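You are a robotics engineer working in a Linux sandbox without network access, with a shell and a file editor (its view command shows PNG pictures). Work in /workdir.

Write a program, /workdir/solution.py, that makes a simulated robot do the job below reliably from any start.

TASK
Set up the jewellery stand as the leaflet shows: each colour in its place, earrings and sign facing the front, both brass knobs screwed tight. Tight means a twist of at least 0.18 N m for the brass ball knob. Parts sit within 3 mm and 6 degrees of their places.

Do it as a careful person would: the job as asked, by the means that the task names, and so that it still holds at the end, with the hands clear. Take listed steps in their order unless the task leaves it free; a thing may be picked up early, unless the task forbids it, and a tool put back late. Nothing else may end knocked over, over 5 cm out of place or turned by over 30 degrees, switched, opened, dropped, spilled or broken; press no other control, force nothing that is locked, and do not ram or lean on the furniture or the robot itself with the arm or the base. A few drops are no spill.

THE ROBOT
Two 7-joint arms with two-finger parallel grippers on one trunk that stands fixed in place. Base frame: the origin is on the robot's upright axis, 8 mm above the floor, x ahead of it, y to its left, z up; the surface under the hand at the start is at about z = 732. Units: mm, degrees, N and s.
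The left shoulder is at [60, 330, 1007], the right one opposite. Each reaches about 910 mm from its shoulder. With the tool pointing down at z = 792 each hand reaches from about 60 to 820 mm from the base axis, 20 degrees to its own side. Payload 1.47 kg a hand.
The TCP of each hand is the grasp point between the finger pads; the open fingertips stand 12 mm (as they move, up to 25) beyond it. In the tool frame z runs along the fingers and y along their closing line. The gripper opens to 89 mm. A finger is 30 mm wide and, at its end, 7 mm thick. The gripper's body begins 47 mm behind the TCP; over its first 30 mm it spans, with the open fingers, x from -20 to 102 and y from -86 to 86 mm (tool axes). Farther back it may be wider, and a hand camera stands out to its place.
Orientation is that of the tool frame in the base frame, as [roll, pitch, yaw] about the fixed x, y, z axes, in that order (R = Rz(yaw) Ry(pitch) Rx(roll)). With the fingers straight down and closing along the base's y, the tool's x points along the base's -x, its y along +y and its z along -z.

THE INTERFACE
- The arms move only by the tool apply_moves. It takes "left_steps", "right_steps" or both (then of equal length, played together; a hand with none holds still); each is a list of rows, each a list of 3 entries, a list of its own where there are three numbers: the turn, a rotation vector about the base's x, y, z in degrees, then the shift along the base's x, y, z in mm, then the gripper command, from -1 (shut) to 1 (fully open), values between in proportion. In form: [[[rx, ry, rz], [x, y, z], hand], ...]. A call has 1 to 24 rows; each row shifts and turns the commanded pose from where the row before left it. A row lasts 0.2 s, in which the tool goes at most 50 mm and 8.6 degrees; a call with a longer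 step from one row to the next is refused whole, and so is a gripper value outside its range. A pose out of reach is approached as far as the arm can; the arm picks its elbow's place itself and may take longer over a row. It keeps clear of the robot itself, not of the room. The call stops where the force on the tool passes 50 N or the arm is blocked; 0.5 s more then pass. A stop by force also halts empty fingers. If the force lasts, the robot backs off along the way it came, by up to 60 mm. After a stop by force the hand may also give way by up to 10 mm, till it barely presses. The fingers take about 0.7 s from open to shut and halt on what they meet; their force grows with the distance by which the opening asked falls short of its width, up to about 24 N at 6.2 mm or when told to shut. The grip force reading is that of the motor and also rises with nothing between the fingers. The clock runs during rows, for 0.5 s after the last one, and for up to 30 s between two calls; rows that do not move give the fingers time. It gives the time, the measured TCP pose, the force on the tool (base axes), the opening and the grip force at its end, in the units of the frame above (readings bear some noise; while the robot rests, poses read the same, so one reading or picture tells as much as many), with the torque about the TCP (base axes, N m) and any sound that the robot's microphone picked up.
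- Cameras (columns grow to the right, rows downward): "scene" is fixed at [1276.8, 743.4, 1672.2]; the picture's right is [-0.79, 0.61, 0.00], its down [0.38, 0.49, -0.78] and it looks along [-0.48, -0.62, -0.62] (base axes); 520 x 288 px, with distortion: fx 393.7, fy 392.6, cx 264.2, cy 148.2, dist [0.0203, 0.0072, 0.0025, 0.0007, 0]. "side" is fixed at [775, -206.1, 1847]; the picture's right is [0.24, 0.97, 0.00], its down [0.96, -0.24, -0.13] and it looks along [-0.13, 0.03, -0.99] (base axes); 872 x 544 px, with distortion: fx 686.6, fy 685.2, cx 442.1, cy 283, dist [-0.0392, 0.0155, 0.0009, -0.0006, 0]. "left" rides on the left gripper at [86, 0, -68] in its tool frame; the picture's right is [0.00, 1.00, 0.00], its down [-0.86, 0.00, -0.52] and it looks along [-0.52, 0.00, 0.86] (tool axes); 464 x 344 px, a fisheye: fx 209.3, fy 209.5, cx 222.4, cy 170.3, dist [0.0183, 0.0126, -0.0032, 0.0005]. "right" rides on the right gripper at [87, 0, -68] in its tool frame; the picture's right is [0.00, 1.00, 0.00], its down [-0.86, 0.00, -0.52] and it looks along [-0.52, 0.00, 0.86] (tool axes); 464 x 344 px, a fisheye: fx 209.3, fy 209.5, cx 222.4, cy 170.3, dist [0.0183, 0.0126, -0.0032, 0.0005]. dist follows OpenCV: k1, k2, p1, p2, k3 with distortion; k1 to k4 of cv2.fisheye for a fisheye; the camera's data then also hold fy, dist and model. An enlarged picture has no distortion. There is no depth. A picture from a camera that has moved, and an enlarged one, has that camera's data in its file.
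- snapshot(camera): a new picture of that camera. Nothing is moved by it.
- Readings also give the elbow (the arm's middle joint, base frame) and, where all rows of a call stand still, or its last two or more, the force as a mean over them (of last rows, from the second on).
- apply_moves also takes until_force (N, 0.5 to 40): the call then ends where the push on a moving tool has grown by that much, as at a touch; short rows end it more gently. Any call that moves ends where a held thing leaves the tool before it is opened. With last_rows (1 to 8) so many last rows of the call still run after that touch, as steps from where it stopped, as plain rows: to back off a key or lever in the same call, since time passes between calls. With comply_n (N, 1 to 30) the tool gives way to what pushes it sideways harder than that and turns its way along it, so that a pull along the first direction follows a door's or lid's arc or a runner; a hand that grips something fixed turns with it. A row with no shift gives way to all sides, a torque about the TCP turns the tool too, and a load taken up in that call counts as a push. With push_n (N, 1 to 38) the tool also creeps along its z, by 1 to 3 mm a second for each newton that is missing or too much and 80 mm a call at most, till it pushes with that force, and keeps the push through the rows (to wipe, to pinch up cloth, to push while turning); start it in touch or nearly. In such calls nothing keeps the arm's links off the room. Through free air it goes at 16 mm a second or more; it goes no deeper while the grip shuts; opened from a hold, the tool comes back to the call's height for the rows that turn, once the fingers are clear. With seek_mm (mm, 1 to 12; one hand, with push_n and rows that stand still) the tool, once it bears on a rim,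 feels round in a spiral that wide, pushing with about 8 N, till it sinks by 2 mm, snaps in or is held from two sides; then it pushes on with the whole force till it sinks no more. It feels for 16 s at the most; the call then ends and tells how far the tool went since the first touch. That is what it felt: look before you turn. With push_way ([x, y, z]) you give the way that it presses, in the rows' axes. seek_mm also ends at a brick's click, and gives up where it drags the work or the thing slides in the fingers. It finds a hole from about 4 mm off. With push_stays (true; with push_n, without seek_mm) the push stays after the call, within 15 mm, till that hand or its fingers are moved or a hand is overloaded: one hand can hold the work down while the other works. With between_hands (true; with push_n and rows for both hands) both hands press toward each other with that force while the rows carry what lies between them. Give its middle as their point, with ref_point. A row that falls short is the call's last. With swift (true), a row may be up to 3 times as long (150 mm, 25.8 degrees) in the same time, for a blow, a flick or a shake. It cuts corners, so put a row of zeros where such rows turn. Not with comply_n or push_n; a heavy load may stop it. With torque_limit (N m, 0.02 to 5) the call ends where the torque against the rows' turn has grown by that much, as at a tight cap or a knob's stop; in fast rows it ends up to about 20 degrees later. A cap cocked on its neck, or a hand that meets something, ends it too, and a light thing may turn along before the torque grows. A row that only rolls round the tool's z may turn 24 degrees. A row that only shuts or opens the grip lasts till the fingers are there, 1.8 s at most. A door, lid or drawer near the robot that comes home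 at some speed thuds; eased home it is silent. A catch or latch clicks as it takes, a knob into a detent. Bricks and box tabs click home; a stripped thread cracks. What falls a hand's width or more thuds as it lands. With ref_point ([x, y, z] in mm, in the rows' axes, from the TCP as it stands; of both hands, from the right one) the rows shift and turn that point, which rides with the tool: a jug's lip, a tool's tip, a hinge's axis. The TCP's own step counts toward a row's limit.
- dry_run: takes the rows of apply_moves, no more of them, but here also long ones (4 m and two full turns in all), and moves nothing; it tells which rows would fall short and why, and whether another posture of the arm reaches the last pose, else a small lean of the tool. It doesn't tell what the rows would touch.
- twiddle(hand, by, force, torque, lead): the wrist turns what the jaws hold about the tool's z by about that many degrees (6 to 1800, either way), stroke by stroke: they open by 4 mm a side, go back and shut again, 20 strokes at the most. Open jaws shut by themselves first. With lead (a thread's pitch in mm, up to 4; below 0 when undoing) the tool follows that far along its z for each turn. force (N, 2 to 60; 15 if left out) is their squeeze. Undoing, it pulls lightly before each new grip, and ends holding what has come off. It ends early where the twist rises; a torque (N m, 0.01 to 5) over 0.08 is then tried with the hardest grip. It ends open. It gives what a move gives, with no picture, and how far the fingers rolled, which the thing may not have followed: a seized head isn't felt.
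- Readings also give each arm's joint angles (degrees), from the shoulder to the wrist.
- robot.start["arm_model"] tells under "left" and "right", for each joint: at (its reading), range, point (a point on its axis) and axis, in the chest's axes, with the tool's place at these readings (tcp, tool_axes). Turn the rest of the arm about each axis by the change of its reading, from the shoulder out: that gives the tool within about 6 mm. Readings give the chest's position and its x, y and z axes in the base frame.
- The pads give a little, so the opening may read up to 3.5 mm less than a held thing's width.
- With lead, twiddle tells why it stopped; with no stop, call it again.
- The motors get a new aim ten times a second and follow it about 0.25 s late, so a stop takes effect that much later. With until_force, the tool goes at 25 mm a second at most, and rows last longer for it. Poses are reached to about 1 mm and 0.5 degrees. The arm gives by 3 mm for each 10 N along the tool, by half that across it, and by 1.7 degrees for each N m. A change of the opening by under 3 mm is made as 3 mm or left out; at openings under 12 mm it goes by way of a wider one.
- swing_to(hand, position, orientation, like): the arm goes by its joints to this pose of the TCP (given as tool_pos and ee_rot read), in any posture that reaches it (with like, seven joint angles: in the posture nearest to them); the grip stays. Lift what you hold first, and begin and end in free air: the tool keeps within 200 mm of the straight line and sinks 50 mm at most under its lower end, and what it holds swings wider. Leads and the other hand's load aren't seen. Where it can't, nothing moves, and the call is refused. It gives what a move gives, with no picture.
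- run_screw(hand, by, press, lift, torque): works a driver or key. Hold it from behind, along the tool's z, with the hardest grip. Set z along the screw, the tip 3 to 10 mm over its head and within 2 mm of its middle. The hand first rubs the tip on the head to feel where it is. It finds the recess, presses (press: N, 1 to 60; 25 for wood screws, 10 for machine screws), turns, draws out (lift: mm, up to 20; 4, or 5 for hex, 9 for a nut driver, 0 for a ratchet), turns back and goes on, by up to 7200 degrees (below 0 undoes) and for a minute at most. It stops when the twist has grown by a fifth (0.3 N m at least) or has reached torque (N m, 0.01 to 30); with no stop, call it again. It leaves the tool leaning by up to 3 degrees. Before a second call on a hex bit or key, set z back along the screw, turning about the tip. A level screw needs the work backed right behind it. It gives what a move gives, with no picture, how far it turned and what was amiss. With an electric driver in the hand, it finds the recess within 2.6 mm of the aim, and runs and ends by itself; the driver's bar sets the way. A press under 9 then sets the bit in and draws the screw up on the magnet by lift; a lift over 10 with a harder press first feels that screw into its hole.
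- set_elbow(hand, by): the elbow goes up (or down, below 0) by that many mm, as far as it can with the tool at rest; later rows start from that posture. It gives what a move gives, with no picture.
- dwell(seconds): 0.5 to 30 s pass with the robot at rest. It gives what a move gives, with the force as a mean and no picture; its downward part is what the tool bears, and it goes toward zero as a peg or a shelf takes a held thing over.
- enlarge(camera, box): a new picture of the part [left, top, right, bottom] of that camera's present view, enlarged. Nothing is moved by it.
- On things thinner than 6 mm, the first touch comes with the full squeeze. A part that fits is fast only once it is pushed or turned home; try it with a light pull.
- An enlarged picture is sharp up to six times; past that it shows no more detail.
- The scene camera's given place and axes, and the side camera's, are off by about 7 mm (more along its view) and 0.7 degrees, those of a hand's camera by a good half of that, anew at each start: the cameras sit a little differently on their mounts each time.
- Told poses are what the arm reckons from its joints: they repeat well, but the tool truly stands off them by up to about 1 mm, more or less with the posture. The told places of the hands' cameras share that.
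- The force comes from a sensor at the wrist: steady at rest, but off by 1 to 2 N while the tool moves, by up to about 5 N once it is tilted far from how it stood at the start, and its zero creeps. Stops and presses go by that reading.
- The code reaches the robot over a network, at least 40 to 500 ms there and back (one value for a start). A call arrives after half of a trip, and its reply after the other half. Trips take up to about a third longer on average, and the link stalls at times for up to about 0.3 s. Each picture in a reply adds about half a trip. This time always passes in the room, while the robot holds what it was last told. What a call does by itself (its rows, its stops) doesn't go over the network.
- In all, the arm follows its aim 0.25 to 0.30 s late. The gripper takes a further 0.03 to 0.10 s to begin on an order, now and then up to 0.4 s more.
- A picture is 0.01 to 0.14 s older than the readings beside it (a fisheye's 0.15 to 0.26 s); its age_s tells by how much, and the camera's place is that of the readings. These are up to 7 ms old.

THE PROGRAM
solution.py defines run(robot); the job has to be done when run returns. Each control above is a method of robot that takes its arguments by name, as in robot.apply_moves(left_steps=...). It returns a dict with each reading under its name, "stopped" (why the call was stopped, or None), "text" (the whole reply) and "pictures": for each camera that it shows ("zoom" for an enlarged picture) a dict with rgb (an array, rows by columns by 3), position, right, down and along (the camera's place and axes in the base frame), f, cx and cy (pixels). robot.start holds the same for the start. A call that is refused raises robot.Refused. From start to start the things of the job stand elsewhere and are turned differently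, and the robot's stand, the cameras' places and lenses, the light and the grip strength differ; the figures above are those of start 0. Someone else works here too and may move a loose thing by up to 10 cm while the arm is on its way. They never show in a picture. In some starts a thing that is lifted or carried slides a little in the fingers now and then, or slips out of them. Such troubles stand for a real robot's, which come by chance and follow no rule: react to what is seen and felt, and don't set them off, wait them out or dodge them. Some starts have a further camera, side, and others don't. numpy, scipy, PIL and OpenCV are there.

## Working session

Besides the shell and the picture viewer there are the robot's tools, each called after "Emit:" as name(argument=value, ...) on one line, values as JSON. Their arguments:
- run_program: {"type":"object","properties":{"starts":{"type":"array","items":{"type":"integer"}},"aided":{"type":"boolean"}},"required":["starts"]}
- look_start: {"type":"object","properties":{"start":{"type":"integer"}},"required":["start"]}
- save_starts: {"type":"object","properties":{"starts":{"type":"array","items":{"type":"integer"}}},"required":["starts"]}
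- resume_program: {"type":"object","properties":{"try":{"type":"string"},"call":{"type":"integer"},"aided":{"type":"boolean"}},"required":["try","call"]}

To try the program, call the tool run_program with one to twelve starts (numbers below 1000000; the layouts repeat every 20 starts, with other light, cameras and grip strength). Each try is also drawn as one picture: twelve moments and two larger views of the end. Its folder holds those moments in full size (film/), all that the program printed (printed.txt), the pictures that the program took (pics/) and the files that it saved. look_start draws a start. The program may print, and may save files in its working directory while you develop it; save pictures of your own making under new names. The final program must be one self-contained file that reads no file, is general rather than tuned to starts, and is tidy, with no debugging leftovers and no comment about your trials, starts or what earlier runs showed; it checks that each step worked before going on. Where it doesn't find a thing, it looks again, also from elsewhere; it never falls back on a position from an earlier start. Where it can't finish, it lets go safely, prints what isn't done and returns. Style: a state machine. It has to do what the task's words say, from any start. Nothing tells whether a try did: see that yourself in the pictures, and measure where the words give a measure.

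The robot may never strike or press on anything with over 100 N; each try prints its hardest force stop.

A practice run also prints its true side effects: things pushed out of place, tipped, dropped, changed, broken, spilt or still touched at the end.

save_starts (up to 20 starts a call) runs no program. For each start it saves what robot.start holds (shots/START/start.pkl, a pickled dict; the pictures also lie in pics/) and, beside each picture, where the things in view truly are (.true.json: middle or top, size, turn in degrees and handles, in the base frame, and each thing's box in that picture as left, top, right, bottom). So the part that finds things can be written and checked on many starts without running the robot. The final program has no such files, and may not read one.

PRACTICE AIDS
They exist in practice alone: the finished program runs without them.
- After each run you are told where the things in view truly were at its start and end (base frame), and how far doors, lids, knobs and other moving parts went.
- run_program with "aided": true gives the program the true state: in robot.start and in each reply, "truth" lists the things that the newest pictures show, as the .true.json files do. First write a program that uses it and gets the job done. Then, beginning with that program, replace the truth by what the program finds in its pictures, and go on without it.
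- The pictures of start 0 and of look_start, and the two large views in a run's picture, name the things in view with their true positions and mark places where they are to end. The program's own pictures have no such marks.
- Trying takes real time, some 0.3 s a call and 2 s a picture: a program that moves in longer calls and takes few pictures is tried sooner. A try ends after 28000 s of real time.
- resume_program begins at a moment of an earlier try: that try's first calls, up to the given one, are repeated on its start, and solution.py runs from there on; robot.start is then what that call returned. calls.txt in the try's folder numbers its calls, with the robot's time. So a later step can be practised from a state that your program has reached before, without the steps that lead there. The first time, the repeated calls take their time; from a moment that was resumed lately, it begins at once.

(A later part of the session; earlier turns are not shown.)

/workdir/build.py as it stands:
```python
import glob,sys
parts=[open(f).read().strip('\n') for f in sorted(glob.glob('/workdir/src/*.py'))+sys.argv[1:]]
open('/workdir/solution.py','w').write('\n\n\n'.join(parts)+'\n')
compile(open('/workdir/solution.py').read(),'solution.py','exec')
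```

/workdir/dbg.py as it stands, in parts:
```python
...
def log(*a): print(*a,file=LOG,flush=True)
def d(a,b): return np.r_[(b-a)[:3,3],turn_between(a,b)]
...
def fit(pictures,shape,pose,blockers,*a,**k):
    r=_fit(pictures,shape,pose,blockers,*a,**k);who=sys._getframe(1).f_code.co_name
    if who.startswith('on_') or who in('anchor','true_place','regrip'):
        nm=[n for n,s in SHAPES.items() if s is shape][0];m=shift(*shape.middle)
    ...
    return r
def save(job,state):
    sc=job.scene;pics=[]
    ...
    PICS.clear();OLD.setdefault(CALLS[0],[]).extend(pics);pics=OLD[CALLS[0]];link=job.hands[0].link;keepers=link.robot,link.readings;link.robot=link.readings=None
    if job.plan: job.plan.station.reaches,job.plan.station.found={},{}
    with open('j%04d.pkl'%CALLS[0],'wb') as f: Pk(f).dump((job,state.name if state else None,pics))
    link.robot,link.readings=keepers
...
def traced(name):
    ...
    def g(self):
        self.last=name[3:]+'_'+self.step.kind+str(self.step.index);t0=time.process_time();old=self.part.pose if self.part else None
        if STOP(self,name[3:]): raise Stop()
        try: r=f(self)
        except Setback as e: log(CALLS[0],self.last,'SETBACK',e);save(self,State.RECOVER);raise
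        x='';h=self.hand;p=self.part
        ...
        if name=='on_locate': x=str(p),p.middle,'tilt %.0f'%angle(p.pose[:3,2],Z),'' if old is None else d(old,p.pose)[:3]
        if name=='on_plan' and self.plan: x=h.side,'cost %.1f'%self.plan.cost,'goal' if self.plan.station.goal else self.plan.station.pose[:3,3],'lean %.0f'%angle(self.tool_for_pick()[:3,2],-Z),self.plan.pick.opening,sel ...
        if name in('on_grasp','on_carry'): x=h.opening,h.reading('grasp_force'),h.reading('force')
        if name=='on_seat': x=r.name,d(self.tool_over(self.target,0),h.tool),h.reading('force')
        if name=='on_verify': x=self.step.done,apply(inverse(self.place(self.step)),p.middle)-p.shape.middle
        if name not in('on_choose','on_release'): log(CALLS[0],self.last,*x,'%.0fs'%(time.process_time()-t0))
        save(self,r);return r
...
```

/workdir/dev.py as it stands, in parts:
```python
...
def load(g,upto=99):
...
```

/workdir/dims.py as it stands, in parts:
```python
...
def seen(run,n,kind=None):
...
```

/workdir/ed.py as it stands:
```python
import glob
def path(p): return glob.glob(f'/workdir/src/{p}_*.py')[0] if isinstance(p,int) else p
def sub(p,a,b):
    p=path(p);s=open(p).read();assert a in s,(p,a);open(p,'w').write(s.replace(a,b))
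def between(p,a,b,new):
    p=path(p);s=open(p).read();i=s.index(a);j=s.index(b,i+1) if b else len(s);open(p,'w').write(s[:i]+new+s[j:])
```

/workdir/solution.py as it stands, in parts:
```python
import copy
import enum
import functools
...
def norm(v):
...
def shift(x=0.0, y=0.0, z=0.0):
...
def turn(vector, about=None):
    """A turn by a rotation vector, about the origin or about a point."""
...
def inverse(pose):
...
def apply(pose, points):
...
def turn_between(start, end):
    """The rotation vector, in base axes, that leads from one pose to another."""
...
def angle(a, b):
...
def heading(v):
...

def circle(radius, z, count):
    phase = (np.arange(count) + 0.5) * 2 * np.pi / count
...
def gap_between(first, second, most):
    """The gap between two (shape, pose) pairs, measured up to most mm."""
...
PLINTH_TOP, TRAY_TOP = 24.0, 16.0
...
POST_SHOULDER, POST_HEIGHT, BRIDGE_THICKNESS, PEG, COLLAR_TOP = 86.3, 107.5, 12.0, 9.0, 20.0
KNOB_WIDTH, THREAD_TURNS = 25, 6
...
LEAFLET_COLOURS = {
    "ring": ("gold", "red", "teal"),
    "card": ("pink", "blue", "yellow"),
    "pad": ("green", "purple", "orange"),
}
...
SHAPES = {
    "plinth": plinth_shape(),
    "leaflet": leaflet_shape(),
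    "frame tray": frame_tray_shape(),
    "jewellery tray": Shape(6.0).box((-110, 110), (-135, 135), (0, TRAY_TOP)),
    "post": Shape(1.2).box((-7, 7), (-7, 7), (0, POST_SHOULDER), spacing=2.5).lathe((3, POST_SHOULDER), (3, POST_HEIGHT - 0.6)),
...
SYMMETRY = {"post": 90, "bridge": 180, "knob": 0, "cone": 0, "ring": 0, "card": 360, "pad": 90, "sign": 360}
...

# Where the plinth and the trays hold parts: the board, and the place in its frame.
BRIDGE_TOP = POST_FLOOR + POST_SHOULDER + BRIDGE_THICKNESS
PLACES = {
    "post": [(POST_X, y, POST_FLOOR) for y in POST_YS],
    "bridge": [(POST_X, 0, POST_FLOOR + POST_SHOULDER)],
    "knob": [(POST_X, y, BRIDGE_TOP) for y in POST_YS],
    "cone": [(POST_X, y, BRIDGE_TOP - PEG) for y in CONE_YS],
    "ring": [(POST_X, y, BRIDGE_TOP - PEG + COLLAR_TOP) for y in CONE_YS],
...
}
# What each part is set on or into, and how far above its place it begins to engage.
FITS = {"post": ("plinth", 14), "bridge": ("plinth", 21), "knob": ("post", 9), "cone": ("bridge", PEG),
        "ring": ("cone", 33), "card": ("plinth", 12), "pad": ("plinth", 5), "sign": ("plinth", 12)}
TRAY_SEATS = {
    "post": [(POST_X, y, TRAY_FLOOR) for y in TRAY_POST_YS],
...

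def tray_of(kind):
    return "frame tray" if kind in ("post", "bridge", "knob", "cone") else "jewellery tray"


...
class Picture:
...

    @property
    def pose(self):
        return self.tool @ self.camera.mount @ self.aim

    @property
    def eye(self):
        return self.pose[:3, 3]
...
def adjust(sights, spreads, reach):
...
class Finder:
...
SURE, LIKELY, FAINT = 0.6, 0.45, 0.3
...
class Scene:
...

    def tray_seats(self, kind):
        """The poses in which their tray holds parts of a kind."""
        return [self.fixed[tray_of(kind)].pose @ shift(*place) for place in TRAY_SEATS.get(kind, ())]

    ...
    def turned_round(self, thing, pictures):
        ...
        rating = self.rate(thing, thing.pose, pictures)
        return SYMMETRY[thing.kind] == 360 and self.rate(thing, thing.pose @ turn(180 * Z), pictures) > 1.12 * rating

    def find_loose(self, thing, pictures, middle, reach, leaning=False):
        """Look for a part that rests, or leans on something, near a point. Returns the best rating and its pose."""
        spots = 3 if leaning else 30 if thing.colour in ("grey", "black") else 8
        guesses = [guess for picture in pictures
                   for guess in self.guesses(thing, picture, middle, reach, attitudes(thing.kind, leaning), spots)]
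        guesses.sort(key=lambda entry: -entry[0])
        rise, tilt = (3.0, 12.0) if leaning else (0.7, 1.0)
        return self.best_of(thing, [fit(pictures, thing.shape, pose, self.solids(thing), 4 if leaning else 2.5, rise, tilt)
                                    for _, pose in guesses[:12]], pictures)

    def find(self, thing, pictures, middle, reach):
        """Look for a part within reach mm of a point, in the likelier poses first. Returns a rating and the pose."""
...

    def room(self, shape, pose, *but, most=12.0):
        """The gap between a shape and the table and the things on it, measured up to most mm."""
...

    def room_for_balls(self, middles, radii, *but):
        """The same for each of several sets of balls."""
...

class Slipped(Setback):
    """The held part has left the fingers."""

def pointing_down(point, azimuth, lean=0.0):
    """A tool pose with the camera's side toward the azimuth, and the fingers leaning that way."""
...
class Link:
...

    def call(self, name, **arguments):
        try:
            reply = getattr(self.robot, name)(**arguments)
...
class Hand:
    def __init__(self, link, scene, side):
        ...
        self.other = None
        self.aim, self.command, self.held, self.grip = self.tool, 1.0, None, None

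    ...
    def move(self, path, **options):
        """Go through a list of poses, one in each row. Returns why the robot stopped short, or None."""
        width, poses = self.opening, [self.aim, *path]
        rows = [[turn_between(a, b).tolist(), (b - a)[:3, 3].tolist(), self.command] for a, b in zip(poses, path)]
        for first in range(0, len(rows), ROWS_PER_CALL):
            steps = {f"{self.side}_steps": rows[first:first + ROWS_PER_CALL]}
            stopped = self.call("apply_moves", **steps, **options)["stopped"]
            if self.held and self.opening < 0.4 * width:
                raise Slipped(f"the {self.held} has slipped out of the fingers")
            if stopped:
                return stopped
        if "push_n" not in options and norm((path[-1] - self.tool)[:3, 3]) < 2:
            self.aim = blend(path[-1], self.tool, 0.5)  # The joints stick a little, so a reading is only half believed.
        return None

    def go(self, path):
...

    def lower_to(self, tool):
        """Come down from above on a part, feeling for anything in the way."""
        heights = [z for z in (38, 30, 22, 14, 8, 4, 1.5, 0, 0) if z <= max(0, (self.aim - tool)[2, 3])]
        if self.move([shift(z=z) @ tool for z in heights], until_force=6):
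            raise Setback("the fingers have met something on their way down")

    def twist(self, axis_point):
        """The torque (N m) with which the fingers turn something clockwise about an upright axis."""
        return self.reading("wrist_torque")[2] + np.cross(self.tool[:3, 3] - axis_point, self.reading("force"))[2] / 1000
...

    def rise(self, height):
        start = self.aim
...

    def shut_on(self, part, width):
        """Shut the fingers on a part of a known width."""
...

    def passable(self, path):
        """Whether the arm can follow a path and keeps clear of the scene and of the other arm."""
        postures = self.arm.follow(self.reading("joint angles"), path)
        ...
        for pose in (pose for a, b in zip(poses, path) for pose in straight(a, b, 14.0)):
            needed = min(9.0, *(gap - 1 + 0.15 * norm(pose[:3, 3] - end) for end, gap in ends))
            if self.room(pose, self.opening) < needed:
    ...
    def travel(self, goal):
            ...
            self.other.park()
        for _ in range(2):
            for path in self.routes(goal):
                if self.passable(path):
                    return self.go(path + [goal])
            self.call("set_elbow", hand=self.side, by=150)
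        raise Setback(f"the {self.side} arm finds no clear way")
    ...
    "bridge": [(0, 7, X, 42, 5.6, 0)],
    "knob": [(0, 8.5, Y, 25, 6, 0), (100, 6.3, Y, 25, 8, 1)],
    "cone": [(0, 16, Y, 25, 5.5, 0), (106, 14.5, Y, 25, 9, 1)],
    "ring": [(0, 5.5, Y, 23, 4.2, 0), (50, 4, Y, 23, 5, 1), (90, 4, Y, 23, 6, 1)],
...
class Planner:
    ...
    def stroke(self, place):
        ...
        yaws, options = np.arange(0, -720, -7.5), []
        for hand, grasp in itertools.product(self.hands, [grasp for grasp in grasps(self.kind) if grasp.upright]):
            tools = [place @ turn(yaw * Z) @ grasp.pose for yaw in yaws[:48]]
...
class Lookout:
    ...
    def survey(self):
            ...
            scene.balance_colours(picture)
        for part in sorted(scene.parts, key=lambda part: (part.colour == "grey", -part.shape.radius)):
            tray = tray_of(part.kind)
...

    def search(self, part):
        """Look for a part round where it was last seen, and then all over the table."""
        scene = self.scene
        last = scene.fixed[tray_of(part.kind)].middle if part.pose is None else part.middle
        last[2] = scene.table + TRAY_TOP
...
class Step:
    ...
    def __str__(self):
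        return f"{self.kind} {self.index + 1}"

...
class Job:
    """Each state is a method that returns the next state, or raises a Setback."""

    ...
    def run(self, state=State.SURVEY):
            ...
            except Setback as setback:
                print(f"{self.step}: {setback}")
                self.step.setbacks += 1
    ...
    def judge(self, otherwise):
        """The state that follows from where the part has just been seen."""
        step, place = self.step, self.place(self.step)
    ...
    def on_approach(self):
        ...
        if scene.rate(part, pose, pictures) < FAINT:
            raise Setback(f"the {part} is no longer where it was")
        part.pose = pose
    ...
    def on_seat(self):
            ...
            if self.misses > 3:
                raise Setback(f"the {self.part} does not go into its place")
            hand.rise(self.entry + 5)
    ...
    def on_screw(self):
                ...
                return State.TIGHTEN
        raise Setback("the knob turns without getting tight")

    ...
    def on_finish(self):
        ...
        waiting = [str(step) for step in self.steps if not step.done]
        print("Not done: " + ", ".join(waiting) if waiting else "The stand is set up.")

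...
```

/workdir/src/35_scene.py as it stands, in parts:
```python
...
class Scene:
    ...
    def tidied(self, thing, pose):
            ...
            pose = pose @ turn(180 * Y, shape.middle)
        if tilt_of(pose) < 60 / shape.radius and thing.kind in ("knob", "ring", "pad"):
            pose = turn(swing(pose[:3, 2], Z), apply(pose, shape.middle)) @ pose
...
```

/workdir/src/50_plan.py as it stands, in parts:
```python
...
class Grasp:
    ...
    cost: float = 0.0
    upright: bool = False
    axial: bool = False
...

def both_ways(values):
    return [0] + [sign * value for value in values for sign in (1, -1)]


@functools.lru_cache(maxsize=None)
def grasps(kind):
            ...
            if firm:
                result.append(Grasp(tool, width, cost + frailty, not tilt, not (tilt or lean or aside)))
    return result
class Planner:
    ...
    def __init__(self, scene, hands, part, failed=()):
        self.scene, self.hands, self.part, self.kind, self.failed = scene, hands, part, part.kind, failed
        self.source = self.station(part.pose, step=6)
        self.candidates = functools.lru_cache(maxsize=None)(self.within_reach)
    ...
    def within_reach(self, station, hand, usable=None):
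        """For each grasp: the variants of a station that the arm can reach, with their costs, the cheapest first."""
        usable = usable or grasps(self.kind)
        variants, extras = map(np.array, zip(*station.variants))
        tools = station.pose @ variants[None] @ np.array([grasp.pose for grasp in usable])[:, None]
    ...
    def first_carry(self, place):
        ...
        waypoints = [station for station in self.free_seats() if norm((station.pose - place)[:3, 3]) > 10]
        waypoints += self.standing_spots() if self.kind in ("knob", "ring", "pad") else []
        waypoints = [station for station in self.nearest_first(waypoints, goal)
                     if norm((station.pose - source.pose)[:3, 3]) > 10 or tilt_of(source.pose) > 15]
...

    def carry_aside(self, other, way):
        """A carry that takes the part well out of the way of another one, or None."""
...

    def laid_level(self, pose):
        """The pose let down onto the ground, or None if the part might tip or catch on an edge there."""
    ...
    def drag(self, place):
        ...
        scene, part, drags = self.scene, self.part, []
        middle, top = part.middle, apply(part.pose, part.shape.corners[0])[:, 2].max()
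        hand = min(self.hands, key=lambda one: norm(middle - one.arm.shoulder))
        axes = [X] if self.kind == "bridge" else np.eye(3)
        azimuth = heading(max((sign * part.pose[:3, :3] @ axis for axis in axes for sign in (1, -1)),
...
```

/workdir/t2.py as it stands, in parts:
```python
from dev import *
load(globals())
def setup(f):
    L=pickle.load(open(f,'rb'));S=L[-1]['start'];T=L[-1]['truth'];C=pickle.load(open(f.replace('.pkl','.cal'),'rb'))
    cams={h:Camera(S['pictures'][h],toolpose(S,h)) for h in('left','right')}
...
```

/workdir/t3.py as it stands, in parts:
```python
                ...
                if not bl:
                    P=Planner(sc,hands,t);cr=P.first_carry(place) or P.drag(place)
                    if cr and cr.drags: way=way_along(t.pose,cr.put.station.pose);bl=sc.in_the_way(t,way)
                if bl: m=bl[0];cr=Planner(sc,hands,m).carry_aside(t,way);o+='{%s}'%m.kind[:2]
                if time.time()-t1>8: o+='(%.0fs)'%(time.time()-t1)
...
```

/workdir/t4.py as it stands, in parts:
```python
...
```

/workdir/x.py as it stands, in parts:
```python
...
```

```bash
cd /workdir && cat > src/60_job.py <<'E'
# ---------------------------------------------------------------------------
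# The job, as a state machine
# ---------------------------------------------------------------------------

SIGHTING = 25.0
MOST_ATTEMPTS = 16
KNOB_OPENING = KNOB_WIDTH + 12
TIGHT, FIRM = 0.21, 0.26  # N m: the least twist that counts, and the twist to aim at

State = enum.Enum("State", "SURVEY CHOOSE LOCATE PLAN APPROACH DRAG GRASP CARRY ALIGN SEAT SET_DOWN RELEASE VERIFY "
                           "MOUNT SCREW TIGHTEN INSPECT RECOVER FINISH")


@dataclass(eq=False)
class Step:
    """Filling one place on the stand or, if there are solids to keep off, moving a part out of their way."""

    kind: str
    index: int = 0
    part: Thing = None
    keep_off: list = field(default_factory=list)
    tight: bool = False
    done: bool = False
    attempts: int = 0

    def takes(self, part):
        return part.kind == self.kind and (self.kind not in LEAFLET_COLOURS
                                           or part.colour == LEAFLET_COLOURS[self.kind][self.index])

    def __str__(self):
        return f"clearing away the {self.part}" if self.keep_off else f"{self.kind} {self.index + 1}"


def sits_at(part, place):
    """Whether a part is straight and fully down in a place, which then holds it within the tolerance."""
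    off, period = inverse(place) @ part.pose, SYMMETRY[part.kind]
    twist = abs((heading(off[:3, 0]) + period / 2) % period - period / 2) if period else 0
    miss = apply(off, part.shape.middle) - part.shape.middle
    return norm(miss[:2]) < 5 and abs(miss[2]) < 2.8 and max(tilt_of(off), twist) < 4.5


class Job:
    """Each state is a method that returns the next state, or raises a Setback."""

    def __init__(self, robot):
        link, self.scene = Link(robot), Scene()
        self.hands = left, right = [Hand(link, self.scene, side) for side in ("left", "right")]
        left.other, right.other = right, left
        self.lookout = Lookout(self.scene, self.hands)
        self.steps = [Step(kind, index) for kind, places in PLACES.items() for index in range(len(places))]
        self.step, self.hand, self.move, self.target = self.steps[0], right, None, None
        self.snags, self.failed = collections.Counter(), collections.defaultdict(list)
        self.stroke, self.turned, self.misses = [], 0.0, 0
        self.surveyed = self.inspected = False

    def run(self, state=State.SURVEY):
        while state:
            try:
                state = getattr(self, "on_" + state.name.lower())()
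            except Setback as setback:
                print(f"{self.step}: {setback}")
                self.step.attempts += 1
                state = State.RECOVER if self.step.attempts < MOST_ATTEMPTS else State.FINISH

    @property
    def part(self):
        return self.step.part

    def place(self, step):
        return self.scene.places(step.kind)[step.index]

    def planner(self):
        return Planner(self.scene, self.hands, self.part, self.failed[self.part])

    def entry(self, reach):
        """How far above a station the part begins to engage with it."""
        return FITS[self.part.kind][1] if reach.station.seat else 0

    def tool_for_pick(self):
        return self.part.pose @ self.move.pick.variant @ self.move.grasp.pose

    def tool_over(self, pose, height):
        return shift(z=height) @ pose @ self.move.put.variant @ inverse(self.hand.grip)

    def height_left(self):
        """How far the held part is above its target."""
        return (self.hand.tool - self.tool_over(self.target, 0))[2, 3]

    def blame_grasp(self, complaint):
        self.failed[self.part].append((self.hand, self.move.grasp))
        return Setback(complaint)

    def clear_away(self, parts, solids):
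        self.steps[:0] = [Step(part.kind, part=part, keep_off=solids) for part in parts]
        return State.CHOOSE

    def judge(self, otherwise):
        """The state that follows from where the part has just been seen."""
        step, part, place = self.step, self.part, self.place(self.step)
        if step.keep_off:
            step.done = all(gap_between((part.shape, part.pose), solid, 45) >= 45 if solid[0] is SHAPES["plinth"]
                            else gap_between((part.shape, part.pose), solid, 12) >= 12 for solid in step.keep_off)
        elif step.kind == "knob":
            threaded = norm(apply(inverse(place), part.pose[:3, 3]) - 2 * Z) < 5
            if threaded and not step.tight:
                return State.MOUNT
            step.done = step.tight = threaded
        else:
            step.done = sits_at(part, place)
        return State.CHOOSE if step.done else otherwise

    def on_survey(self):
        scene, kinds = self.scene, list(PLACES)
        for hand in self.hands:
            hand.unfold()
        self.lookout.survey()
        self.surveyed = True
        self.steps = [Step(s.kind, s.index, tight=s.tight, attempts=s.attempts) for s in self.steps if not s.keep_off]
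        self.steps.sort(key=lambda s: (kinds.index(s.kind), -norm(self.place(s)[:3, 3] - scene.tray_of(s.kind).middle)))
        return self.clear_away(scene.overshadowed(), [(scene.plinth.shape, scene.plinth.pose)])

    def on_choose(self):
        """Take the next step. Among steps of one kind, parts that have given trouble come last."""
        waiting = [step for step in self.steps if not step.done]
        if not self.surveyed or not waiting:
            return State.INSPECT if self.surveyed else State.SURVEY
        placed = [step.part for step in self.steps if step.done and not step.keep_off]
        pairs = [(step, part) for step in waiting for part in self.scene.parts
                 if step.kind == waiting[0].kind and step.takes(part) and part not in placed]

        def rank(pair):
            step, part = pair
            there = part.pose is not None and norm((part.pose - self.place(step))[:3, 3]) < 8
            return (not there, self.snags[part], waiting.index(step), part is not step.part,
                    999 if part.pose is None else tilt_of(part.pose))

        self.step, self.step.part = (waiting[0], waiting[0].part) if waiting[0].keep_off else min(pairs, key=rank)
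        return State.LOCATE

    def on_locate(self):
        if self.part.pose is None or not self.lookout.locate(self.part):
            self.lookout.search(self.part)
        return self.judge(State.PLAN)

    def on_plan(self):
        step, part, planner = self.step, self.part, self.planner()
        step.attempts += 1
        if step.attempts >= MOST_ATTEMPTS:
            raise Setback("too many attempts")
        if step.keep_off:
            self.move = planner.carry_aside(step.keep_off)
            step.done = not self.move
            return State.APPROACH if self.move else State.CHOOSE
        way = way_into(part.kind, self.place(step))
        if not self.scene.in_the_way(part, way):
            self.move = planner.first_carry(self.place(step))
            if not self.move and (self.snags[part] or len(PLACES[part.kind]) == 1):
                self.move = planner.drag(self.place(step))
            if not self.move:
                self.snags[part] += 1
                raise Setback(f"no grip takes the {part} to its place for now")
            if not self.move.drags:
                return State.APPROACH
            way = way_along(part.pose, self.move.put.station.pose)
        blockers = self.scene.in_the_way(part, way)
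        return self.clear_away(blockers, [(part.shape, pose) for pose in way]) if blockers else State.APPROACH

    def on_approach(self):
        self.hand = hand = self.move.hand
        scene, part = self.scene, self.part
        hand.open(self.move.pick.opening)
        hand.travel(shift(z=HOVER) @ self.tool_for_pick())
        pictures = [hand.zoom(part.middle, part.shape.radius + 15)]
        pose = fit(pictures, part.shape, part.pose, scene.solids(part), 2.5, 0.01, spin=3 if SYMMETRY[part.kind] else 0.01)
        if scene.rate(part, pose, pictures) < FAINT:
            raise self.blame_grasp(f"the {part} is no longer where it was")
        part.pose, self.inspected = pose, False
        return State.DRAG if self.move.drags else State.GRASP

    def on_drag(self):
        hand, end = self.hand, self.move.put.station.pose
        hand.lower_to(shift(z=2) @ self.tool_for_pick())
        hand.press(2, 5)
        tool = end @ self.move.grasp.pose
        hand.slide(straight(hand.aim, shift(z=(hand.aim - tool)[2, 3]) @ tool, 3), 5)
        hand.rise(HOVER)
        self.part.pose = end
        return State.LOCATE

    def on_grasp(self):
        hand = self.hand
        if hand.lower_to(self.tool_for_pick()) > 2:
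            raise self.blame_grasp("the fingers have met something on their way down")
        if not hand.pinch(self.part, self.move.grasp.width):
            raise self.blame_grasp(f"the fingers have not shut on the {self.part}")
        hand.rise(max(22, self.entry(self.move.pick) + 8))
        self.misses = 0
        return State.CARRY

    def on_carry(self):
        self.hand.travel(self.tool_over(self.move.put.station.pose, self.entry(self.move.put) + SIGHTING))
        return State.ALIGN

    def on_align(self):
        """Measure the held part and its target in the same pictures."""
        scene, hand, part, move, station = self.scene, self.hand, self.part, self.move, self.move.put.station
        mouth = apply(station.pose, self.entry(move.put) * Z)
        pictures = [hand.zoom((part.middle + mouth) / 2, part.shape.radius + SIGHTING), hand.snapshot()]
        if hand.regrip(pictures[0]):
            move.put = self.planner().put_down(hand, station) or move.put
            return State.CARRY
        board, change = scene.board_under(station.pose), None
        if board:
            change = scene.anchor(board, pictures, part)
        if change is not None:
            station.pose = change @ station.pose
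        elif board is scene.plinth:
            self.surveyed = False
            raise Setback("the plinth is no longer where it was")
        on_stand = station.seat and board is scene.plinth
        self.target = scene.true_place(part.kind, station.pose, pictures) if on_stand else station.pose
        return State.SEAT if station.seat else State.SET_DOWN

    def on_seat(self):
        """Press the part home, rubbing it over the rim if it does not sink at once."""
        hand, kind, entry = self.hand, self.part.kind, self.entry(self.move.put)
        above, home = self.tool_over(self.target, entry + 2.5), FITS[kind][2]
        hand.go(straight(hand.aim, above, 7) + [above])
        weight = hand.weight
        hand.press(entry + 2.5, 6)
        if self.height_left() > home:
            hand.slide([shift(*point) @ hand.aim for point in (*circle(1.5, 0, 10), 0 * Z)], 3)
            hand.press(self.height_left(), 6)
        if self.height_left() <= home:
            return State.RELEASE
        hand.rise(9)
        if kind == "knob" and hand.weight > weight + 0.6:  # The post comes along, so the thread has taken.
            hand.press(9, 6)
            return State.RELEASE
        hand.rise(entry + 5)
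        self.misses += 1
        if self.misses > 3:
            raise self.blame_grasp(f"the {self.part} does not go into its place")
        return State.CARRY

    def on_set_down(self):
        self.hand.lower_to(self.tool_over(self.target, -0.5))
        return State.RELEASE

    def on_release(self):
        self.hand.open(self.move.put.opening)
        self.hand.rise(HOVER)
        variant = self.move.put.variant
        self.part.pose = self.target @ variant if tilt_of(variant) < 1 else self.target
        return State.VERIFY if self.move.put.station.goal else State.LOCATE

    def on_verify(self):
        scene, part = self.scene, self.part
        pictures = [self.hand.zoom(part.middle, part.shape.radius + 15)]
        part.pose = fit(pictures, part.shape, part.pose, scene.solids(part), 4, 3, 3, 3)
        return self.judge(State.LOCATE) if scene.rate(part, part.pose, pictures) > LIKELY else State.LOCATE

    def on_mount(self):
        """Bring open fingers round a knob that sits on its thread."""
        self.target = self.place(self.step)
        self.target[:2, 3] = (self.target[:2, 3] + self.part.pose[:2, 3]) / 2
        self.hand, grasp, yaws = self.planner().stroke(self.target)
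        self.stroke, self.turned = [self.target @ turn(yaw * Z) @ grasp.pose for yaw in yaws], 0.0
        self.hand.open(KNOB_OPENING)
        self.hand.travel(shift(z=HOVER) @ self.stroke[0])
        if self.hand.lower_to(self.stroke[0]) > 2:
            raise Setback("the fingers have met something on their way down")
        return State.SCREW

    def on_screw(self):
        """Turn the knob by one stroke, and come back with open fingers."""
        hand = self.hand
        if self.turned > 1.7 * THREAD_TURNS * 360:
            raise Setback("the knob turns without getting tight")
        if not hand.shut(KNOB_WIDTH):
            raise Setback("the fingers have not shut on the knob")
        resists = hand.move(self.stroke, torque_limit=0.15)
        self.unwind()
        return State.TIGHTEN if resists else State.SCREW

    def unwind(self):
        hand, stroke = self.hand, self.stroke
        here = np.argmin([norm(turn_between(tool, hand.tool)) for tool in stroke])
        self.turned += 10 + here * norm(turn_between(*stroke[:2]))
        hand.open(KNOB_OPENING)
        hand.go(straight(hand.aim, stroke[here]) + stroke[here::-1])

    def on_tighten(self):
        """Turn the knob on in small steps, until the wrist feels a firm twist."""
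        hand, axis_point = self.hand, self.target[:3, 3]
        slack, most = hand.twist(axis_point), 0.0
        hand.shut(KNOB_WIDTH)
        for yaw in np.arange(2.5, min(33, 7.5 * len(self.stroke) - 7), 2.5):
            hand.go([turn(-yaw * Z, axis_point) @ self.stroke[0]] * 2)
            most = max(most, hand.twist(axis_point) - slack)
            if most >= FIRM:
                break
        self.unwind()
        if most < TIGHT:
            return State.SCREW
        print(f"{self.step}: tightened with {most:.2f} N m")
        self.step.tight, self.part.pose = True, self.target
        hand.rise(HOVER)
        return State.VERIFY

    def on_inspect(self):
        """Look the finished stand over, and go back to any part that is not plainly in its place."""
        scene = self.scene
        if self.inspected:
            return State.FINISH
        self.inspected = True
        pictures = self.lookout.views(scene.plinth.middle + 40 * Z, 170, 2)
        scene.anchor(scene.plinth, pictures)
        for step in (step for step in self.steps if not step.keep_off):
            part = step.part
            part.pose = fit(pictures, part.shape, part.pose, scene.solids(part), 2.5, 0.5, 1, 1)
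            step.done = scene.rate(part, part.pose, pictures) > FAINT and sits_at(part, self.place(step))
        return State.CHOOSE

    def on_recover(self):
        """Take a held part back to where it came from, or else set it down where it is; then get clear."""
        hand, move = self.hand, self.move
        if hand.held and move.put is not move.pick:
            move.put, self.misses = move.pick, 0
            return State.CARRY
        for hand in self.hands:
            hand.withdraw()
        return State.CHOOSE

    def on_finish(self):
        for hand in self.hands:
            try:
                hand.withdraw()
                hand.park()
            except Setback as setback:
                print(f"Getting clear: {setback}")
        waiting = [str(step) for step in self.steps if not step.done and not step.keep_off]
        print("Not done: " + ", ".join(waiting) if waiting else "The stand is set up.")


def run(robot):
    Job(robot).run()
E
cat > e4.py <<'E'
from ed import *
sub(10,'import copy\n','import collections\nimport copy\n')
between(20,'# What each part is set on','TRAY_SEATS','''# What each part is set on or into, how far above its place it begins to engage, and from where on it counts as home.
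FITS = {"post": ("plinth", 14, 4), "bridge": ("plinth", 21, 4), "knob": ("post", 9, 6.3), "cone": ("bridge", PEG, 3.5),
        "ring": ("cone", 33, 6), "card": ("plinth", 12, 6), "pad": ("plinth", 5, 2.5), "sign": ("plinth", 12, 6)}
''')
between(20,'\n\ndef tray_of',None,'')
sub(35,'''    def tray_seats(self, kind):''','''    def tray_of(self, kind):
        return self.fixed["frame tray" if kind in ("post", "bridge", "knob", "cone") else "jewellery tray"]

    def tray_seats(self, kind):''')
sub(35,'self.fixed[tray_of(kind)].pose','self.tray_of(kind).pose')
sub(35,'''    def room_for_balls(self''','''    def overshadowed(self):
        """The low parts beside the plinth, which the finished frame would make hard to reach."""
        return [part for part in self.known(*self.fixed.values()) if not self.board_under(part.pose)
                and apply(part.pose, part.shape.cloud)[:, 2].max() < self.table + PLINTH_TOP + 1
                and gap_between((part.shape, part.pose), (self.plinth.shape, self.plinth.pose), 45) < 45]

    def room_for_balls(self''')
between(35,'    def find_loose','    def find(self','''    def find_loose(self, thing, pictures, middle, reach, leaning=False):
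        """Look for a part that rests, or leans on something, near a point. Returns the best rating and its pose."""
        spots, solids = 3 if leaning else 30 if thing.colour in ("grey", "black") else 8, self.solids(thing)
        guesses = [guess for picture in pictures
                   for guess in self.guesses(thing, picture, middle, reach, attitudes(thing.kind, leaning), spots)]
        guesses = [pose for _, pose in sorted(guesses, key=lambda entry: -entry[0])]
        level = [fit(pictures, thing.shape, pose, solids, 2.5, 0.7, 1.0) for pose in guesses[:12] if not leaning]
        tilted = [fit(pictures, thing.shape, pose, solids, 4, 3.0, 12.0) for pose in guesses[:12 if leaning else 3]]
        return self.best_of(thing, level + tilted, pictures)

''')
# hands
between(45,'class Slipped','def pointing_down','')
sub(45,'self.aim, self.command, self.held, self.grip = self.tool, 1.0, None, None','self.aim, self.command = self.tool, 1.0\n        self.held, self.grip, self.width = None, None, 0.0')
sub(45,'''    def call(self, name, **arguments):
        reply = self.link.call''','''    @property
    def weight(self):
        return -self.reading("force")[2]

    def call(self, name, **arguments):
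        reply = self.link.call''')
between(45,'        width, poses = self.opening','        if "push_n" not in','''        rows = [[turn_between(a, b).tolist(), (b - a)[:3, 3].tolist(), self.command]
                for a, b in zip([self.aim, *path], path)]
        for first in range(0, len(rows), ROWS_PER_CALL):
            steps = {f"{self.side}_steps": rows[first:first + ROWS_PER_CALL]}
            stopped = self.call("apply_moves", **steps, **options)["stopped"]
            if self.held and (self.opening < 0.4 * self.width or "left the tool" in (stopped or "")):
                lost, self.held = self.held, None
                lost.pose = shift(z=-self.scene.gap_below(lost.shape, lost.pose)) @ lost.pose
                raise Setback(f"the {lost} has slipped out of the fingers")
            if stopped:
                return stopped
''')
between(45,'    def lower_to','    def twist','''    def lower_to(self, tool):
        """Come straight down to a pose, feeling for anything in the way. Returns the height that is left."""
        top = max(0, (self.aim - tool)[2, 3])
        heights = [z for z in (*range(302, 13, -8), 8, 4, 1.5, 0, 0) if z <= top]
        self.move(straight(self.aim, shift(z=heights[0]) @ tool) + [shift(z=z) @ tool for z in heights[1:]], until_force=5)
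        return (self.tool - tool)[2, 3]

''')
sub(45,'''    def rise(self''','''    def slide(self, path, force):
        """Go along a level path while bearing down with a force."""
        self.move(path, push_n=force, push_way=[0, 0, -1])

    def rise(self''')
between(45,'    def shut_on','    def room(self','''    def shut(self, width):
        """Shut the fingers. Returns whether they have met something of about that width."""
        self.open(0)
        return max(0.3 * width, width - 4) < self.opening < width + 4

    def pinch(self, part, width):
        """Take hold of a part. Returns whether that has worked."""
        if self.shut(width):
            grip = inverse(self.tool) @ part.pose
            self.held, self.width = part, self.opening
            self.grip = shift(y=-apply(grip, part.shape.middle * Z)[1]) @ grip
        return self.held is not None

    def regrip(self, picture):
        """Measure how the held part sits in the fingers. Returns whether it has slid."""
        part, tool, solids = self.held, self.tool, self.scene.solids(self.held)

        def slid(tilt, reach):
            def pose_of(values):
                return tool @ shift(*values[:3]) @ turn(values[3:] + tilt * Y, 15 * Z) @ self.grip

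            return pose_of(adjust([(picture, part.shape, pose_of, solids)], [6, 1, 6, 1, 8, 1], reach))

        def support(pose):
            return edge_support(picture, part.shape, pose, solids)[0]

        snug = fit([picture], part.shape, part.pose, solids, 2.5, 0.01, 0.1 if part.kind == "bridge" else 3, 3)
        options = [slid(tilt, reach) for tilt in both_ways((8, 16, 26)) for reach in (4, 10)]
        pose = max([snug, *options], key=lambda option: support(option) + 0.07 * (option is snug))
        moved = norm(apply(pose, part.shape.middle) - part.middle) > 3 or angle(pose[:3, 2], part.pose[:3, 2]) > 4
        part.pose, self.grip = pose, inverse(tool) @ pose
        return moved

    def withdraw(self):
        """Set down whatever the hand holds, let go, and rise clear."""
        if self.held:
            self.lower_to(shift(z=-max(0, self.scene.gap_below(self.held.shape, self.held.pose))) @ self.aim)
        if self.command < -0.9 and self.opening > 1:
            self.open(self.opening + 12)
        self.held = None
        if self.room(self.tool, self.opening) < 10:
            self.rise(HOVER)

''')
sub(45,'def passable(self, path):','def passable(self, path, caution):')
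sub(45,'''        """Whether the arm can follow a path and keeps clear of the scene and of the other arm."""''','''        """Whether the arm can follow a path and keeps clear of the scene, the more so the greater the caution."""''')
sub(45,'needed = min(9.0, *(gap - 1 + 0.15 * norm(pose[:3, 3] - end) for end, gap in ends))','needed = min(9 * caution, *(gap - 1 + 0.15 * caution ** 2 * norm(pose[:3, 3] - end) for end, gap in ends))')
between(45,'        for _ in range(2):\n            for path in self.routes','            self.call("set_elbow"','''        for _ in range(2):
            for caution, path in itertools.product((1.0, 0.3), self.routes(goal)):
                if self.passable(path, caution):
                    return self.go(path + [goal])
''')
sub(50,'''def both_ways(values):
    return [0] + [sign * value for value in values for sign in (1, -1)]


''','')
sub(10,'def circle(','''def both_ways(values):
    return [0] + [sign * value for value in values for sign in (1, -1)]


def circle(''')
# planner
sub(50,'''    "knob": [(0, 8.5, Y, 25, 6, 0), (100, 6.3, Y, 25, 8, 1)],
    "cone": [(0, 16, Y, 25, 5.5, 0), (106, 14.5, Y, 25, 9, 1)],''','''    "knob": [(0, 8.5, Y, KNOB_WIDTH, 6, 0), (0, 22, Y, 16, 4.5, 3), (100, 6.3, Y, KNOB_WIDTH, 8, 1)],
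    "cone": [(0, 16, Y, 25, 5.5, 0), (0, 32, Y, 14, 6, 5), (106, 14.5, Y, 25, 9, 1)],''')
sub(50,'Grasp(tool, width, cost + frailty, not tilt, not (tilt or lean or aside))','Grasp(tool, width, cost + frailty, not cost, not (lean or aside))')
sub(50,'    upright: bool = False','    plain: bool = False')
sub(50,'if grasp.upright]','if grasp.plain]')
sub(50,'''        self.source = self.station(part.pose, step=6)''','''        seats = scene.tray_seats(part.kind) + scene.places(part.kind)
        self.source = self.station(part.pose, step=6, seat=any(norm((seat - part.pose)[:3, 3]) < 6 for seat in seats))''')
sub(50,'''        usable = usable or grasps(self.kind)
''','''        usable = usable or [grasp for grasp in grasps(self.kind)
                            if not (station.goal and self.kind == "knob" and grasp.width < KNOB_WIDTH)]
''')
between(50,'    def carry_aside','    def laid_level','''    def carry_aside(self, solids):
        """A carry that takes the part well away from some (shape, pose) pairs and from the plinth, or None."""
        plinth, moves = self.scene.plinth, []
        for station in self.nearest_first(self.free_seats()) + self.nearest_first(self.standing_spots()):
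            solid = self.part.shape, station.pose
            if gap_between(solid, (plinth.shape, plinth.pose), 65) >= 65 \\
                    and all(gap_between(solid, other, 32) >= 32 for other in solids):
                moves += filter(None, [self.carry(self.source, station)])
            if len(moves) >= 6:
                break
        return min(moves, key=lambda move: move.cost - 3 * move.put.station.seat, default=None)

    def put_down(self, hand, station):
        """A way to a station, or else to any free one, with the part as it now sits in the hand; or None."""
        grasp = Grasp(inverse(hand.grip), hand.width)
        others = self.free_seats() + (self.standing_spots() if self.kind in STANDING else [])
        return next(filter(None, (self.best_reach(one, hand, grasp, (grasp,))
                                  for one in [station, *self.nearest_first(others)])), None)

''')
sub(50,'if self.kind in ("knob", "ring", "pad") else []\n        waypoints','if self.kind in STANDING else []\n        waypoints')
sub(35,'thing.kind in ("knob", "ring", "pad")','thing.kind in STANDING')
sub(20,'\n# Where the plinth and the trays hold','STANDING = ("knob", "ring", "pad")\n\n# Where the plinth and the trays hold')
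sub(50,'''        hand = min(self.hands, key=lambda one: norm(middle - one.arm.shoulder))
''','''        if self.kind in ("knob", "cone") or abs(scene.gap_below(part.shape, part.pose)) > 2:
            return None
        hand = min(self.hands, key=lambda one: norm(middle - one.arm.shoulder))
''')
sub(50,'apply(part.pose, part.shape.corners[0])[:, 2].max()','apply(part.pose, part.shape.cloud)[:, 2].max()')
# looking
between(55,'        for part in sorted(scene.parts','    def search','''        for part in scene.parts:
            part.pose = None
        for part in sorted(scene.parts, key=lambda part: (part.colour == "grey", -part.shape.radius)):
            tray = scene.tray_of(part.kind)
            score, pose = max(scene.find(part, close[tray.kind], tray.middle, 250),
                              scene.find_seated(part, close["plinth"], scene.plinth.middle, 170), key=lambda found: found[0])
            if score > FAINT:
                part.pose = scene.tidied(part, pose)

    def locate(self, part):
        """Measure the pose of a part from nearby. Returns whether it is about where it was thought to be."""
        scene = self.scene
        pictures = self.views(part.middle, part.shape.radius + 30, 2, part)
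        score, pose = scene.find(part, pictures, part.middle, 25)
        if score < 0.9 * LIKELY:
            return False
        part.pose = scene.tidied(part, pose)
        if scene.turned_round(part, pictures):
            part.pose = part.pose @ turn(180 * Z)
        return True

''')
sub(55,'scene.fixed[tray_of(part.kind)].middle','scene.tray_of(part.kind).middle')
sub(35,'''        return SYMMETRY[thing.kind] == 360 and self.rate(thing, thing.pose @ turn(180 * Z), pictures) > 1.12 * rating''','''        return SYMMETRY[thing.kind] == 360 and self.rate(thing, thing.pose @ turn(180 * Z), pictures) > 1.12 * rating''')
for f in('t2.py','t3.py','t4.py'):
    s=open(f).read()
    if f=='t2.py': s=s.replace('load(globals())\n','load(globals())\ntray_of=lambda k:"frame tray" if k in("post","bridge","knob","cone") else "jewellery tray"\n')
    s=s.replace('carry_aside(t,way)','carry_aside([(t.shape,p) for p in way])').replace('P.first_carry(place) or P.drag(place)','P.first_carry(place) or (P.drag(place) if t in fails or not todo else None)')
    open(f,'w').write(s)
# dbg
sub('dbg.py',"    if job.plan: job.plan.station.reaches,job.plan.station.found={},{}\n","")
between('dbg.py',"        if name=='on_plan'","        if name in('on_grasp'","""        if name=='on_plan' and r==State.APPROACH: m=self.move;x=m.hand.side,'cost %.1f'%m.cost,'drag'*m.drags,'goal' if m.put.station.goal else m.put.station.pose[:3,3],'lean %.0f/%.0f tilt %.0f'%(angle(self.tool_for_pick()[:3,2],-Z),angle((m.put.station.pose@m.put.variant@m.grasp.pose)[:3,2],-Z),tilt_of(m.put.station.pose@m.put.variant)),m.pick.opening,m.put.opening
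        if name=='on_mount': x=h.side,len(self.stroke),'lean %.0f'%angle(self.stroke[0][:3,2],-Z)
        if name=='on_tighten': x=r.name,self.turned
""")
sub('dbg.py',"if name not in('on_choose','on_release')","if name not in('on_choose','on_release','on_screw','on_approach','on_carry','on_align') or r==State.CARRY")
sub('dbg.py',"+str(self.step.index);","+('X' if self.step.keep_off else str(self.step.index));")
sub('dbg.py',"def save(job","""_regrip=Hand.regrip
def regrip(self,p):
    old=self.grip;r=_regrip(self,p);m=shift(*self.held.shape.middle)
    log('   regrip',r,d(old@m,self.grip@m),'sup %.2f'%edge_support(p,self.held.shape,self.held.pose,self.scene.solids(self.held))[0]);return r
Hand.regrip=regrip
_press=Hand.press
def press(self,*a):
    t=self.tool;_press(self,*a);log('   press',d(t,self.tool)[:3],self.reading('force'))
Hand.press=press
def save(job""")
sub('dbg.py',"or who in('anchor','true_place','regrip')","or who in('anchor','true_place')")
sub('dbg.py',"except Setback as e: log(","except Setback as e: log(")
open('x.py','w').write('')
E
python3 e4.py && python3 build.py dbg.py x.py && python3 -m pyflakes solution.py 2>/dev/null | head; export OMP_NUM_THREADS=1 OPENBLAS_NUM_THREADS=1; (python3 t3.py 54 42 > o0.txt 2>&1 &) ; timeout 560 python3 t3.py 35 20 26 > o1.txt 2>&1; cat o0.txt o1.txt | sort
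```

```text
20 poR0 poR0 brR1 knR0 knR0 coR0 coR0 coR1R8R0 riL1 riL0 riL3 caL5 caR2 caL2 paL0R2 paL0R2 paL2 siL3 23s
26 poR1 poR0 br{kn}R1{kn}R2D78/0R3 knR2 knR1 coR2R8R2 coR12R1 coR8R1 riL2 riL1 riL7 caL6 caL3 caL2 paL0R8R4 paL0R8R7 paL2 siL4 44s
35 poR1 poR0 br{kn}R1{kn}R1D66/0R2 knR2 knR0 coXXXX coR6R8R0 coR8R0 coR2R8R1 riL0 riL0 riL0 caL3 caL2 caL2 paL2R3 paL2 paL1 siL2 45s
42 poR0 poR0 br{kn}R0{kn}R0D54/0R2 knR1 knR0 coR0 coR0 coR9R0 riL3 riL2 riL1 caXXXX caR3 caL5R4 caL5R4 paL1R7R1 paL1R7R1 paL1R7R2 siL10 44s
54 poR1L0 poR1 br{kn}R2D78/10L9 knR8 knR6R2 coR4 coR2 coR8R2 riL0 riL0 riL0 caL3 caL2 caXXXX paL5 paL1 paL0 siL1 15s
```

```bash
cd /workdir && ls && wc -l src/*.py
```

```text
base0.py
build.py
data
dbg.py
dev.py
dims.py
e1.py
e2.py
e3.py
e4.py
ed.py
m1.py
m10.py
m11.py
m2.py
m2b.py
m3.py
m4.py
m5.py
m6.py
m7.py
m8.py
m9.py
mo.py
o0.txt
o1.txt
pics
runs
shapes.pkl
shots
solution.py
src
src_old1
start0
t1.py
t2.py
t3.py
t4.py
t5.py
tools.py
v
x.py
   217 src/10_geometry.py
   205 src/20_kit.py
   308 src/30_pictures.py
   306 src/35_scene.py
    92 src/40_arm.py
   271 src/45_hand.py
   340 src/50_plan.py
   112 src/55_look.py
   347 src/60_job.py
  2198 total
```

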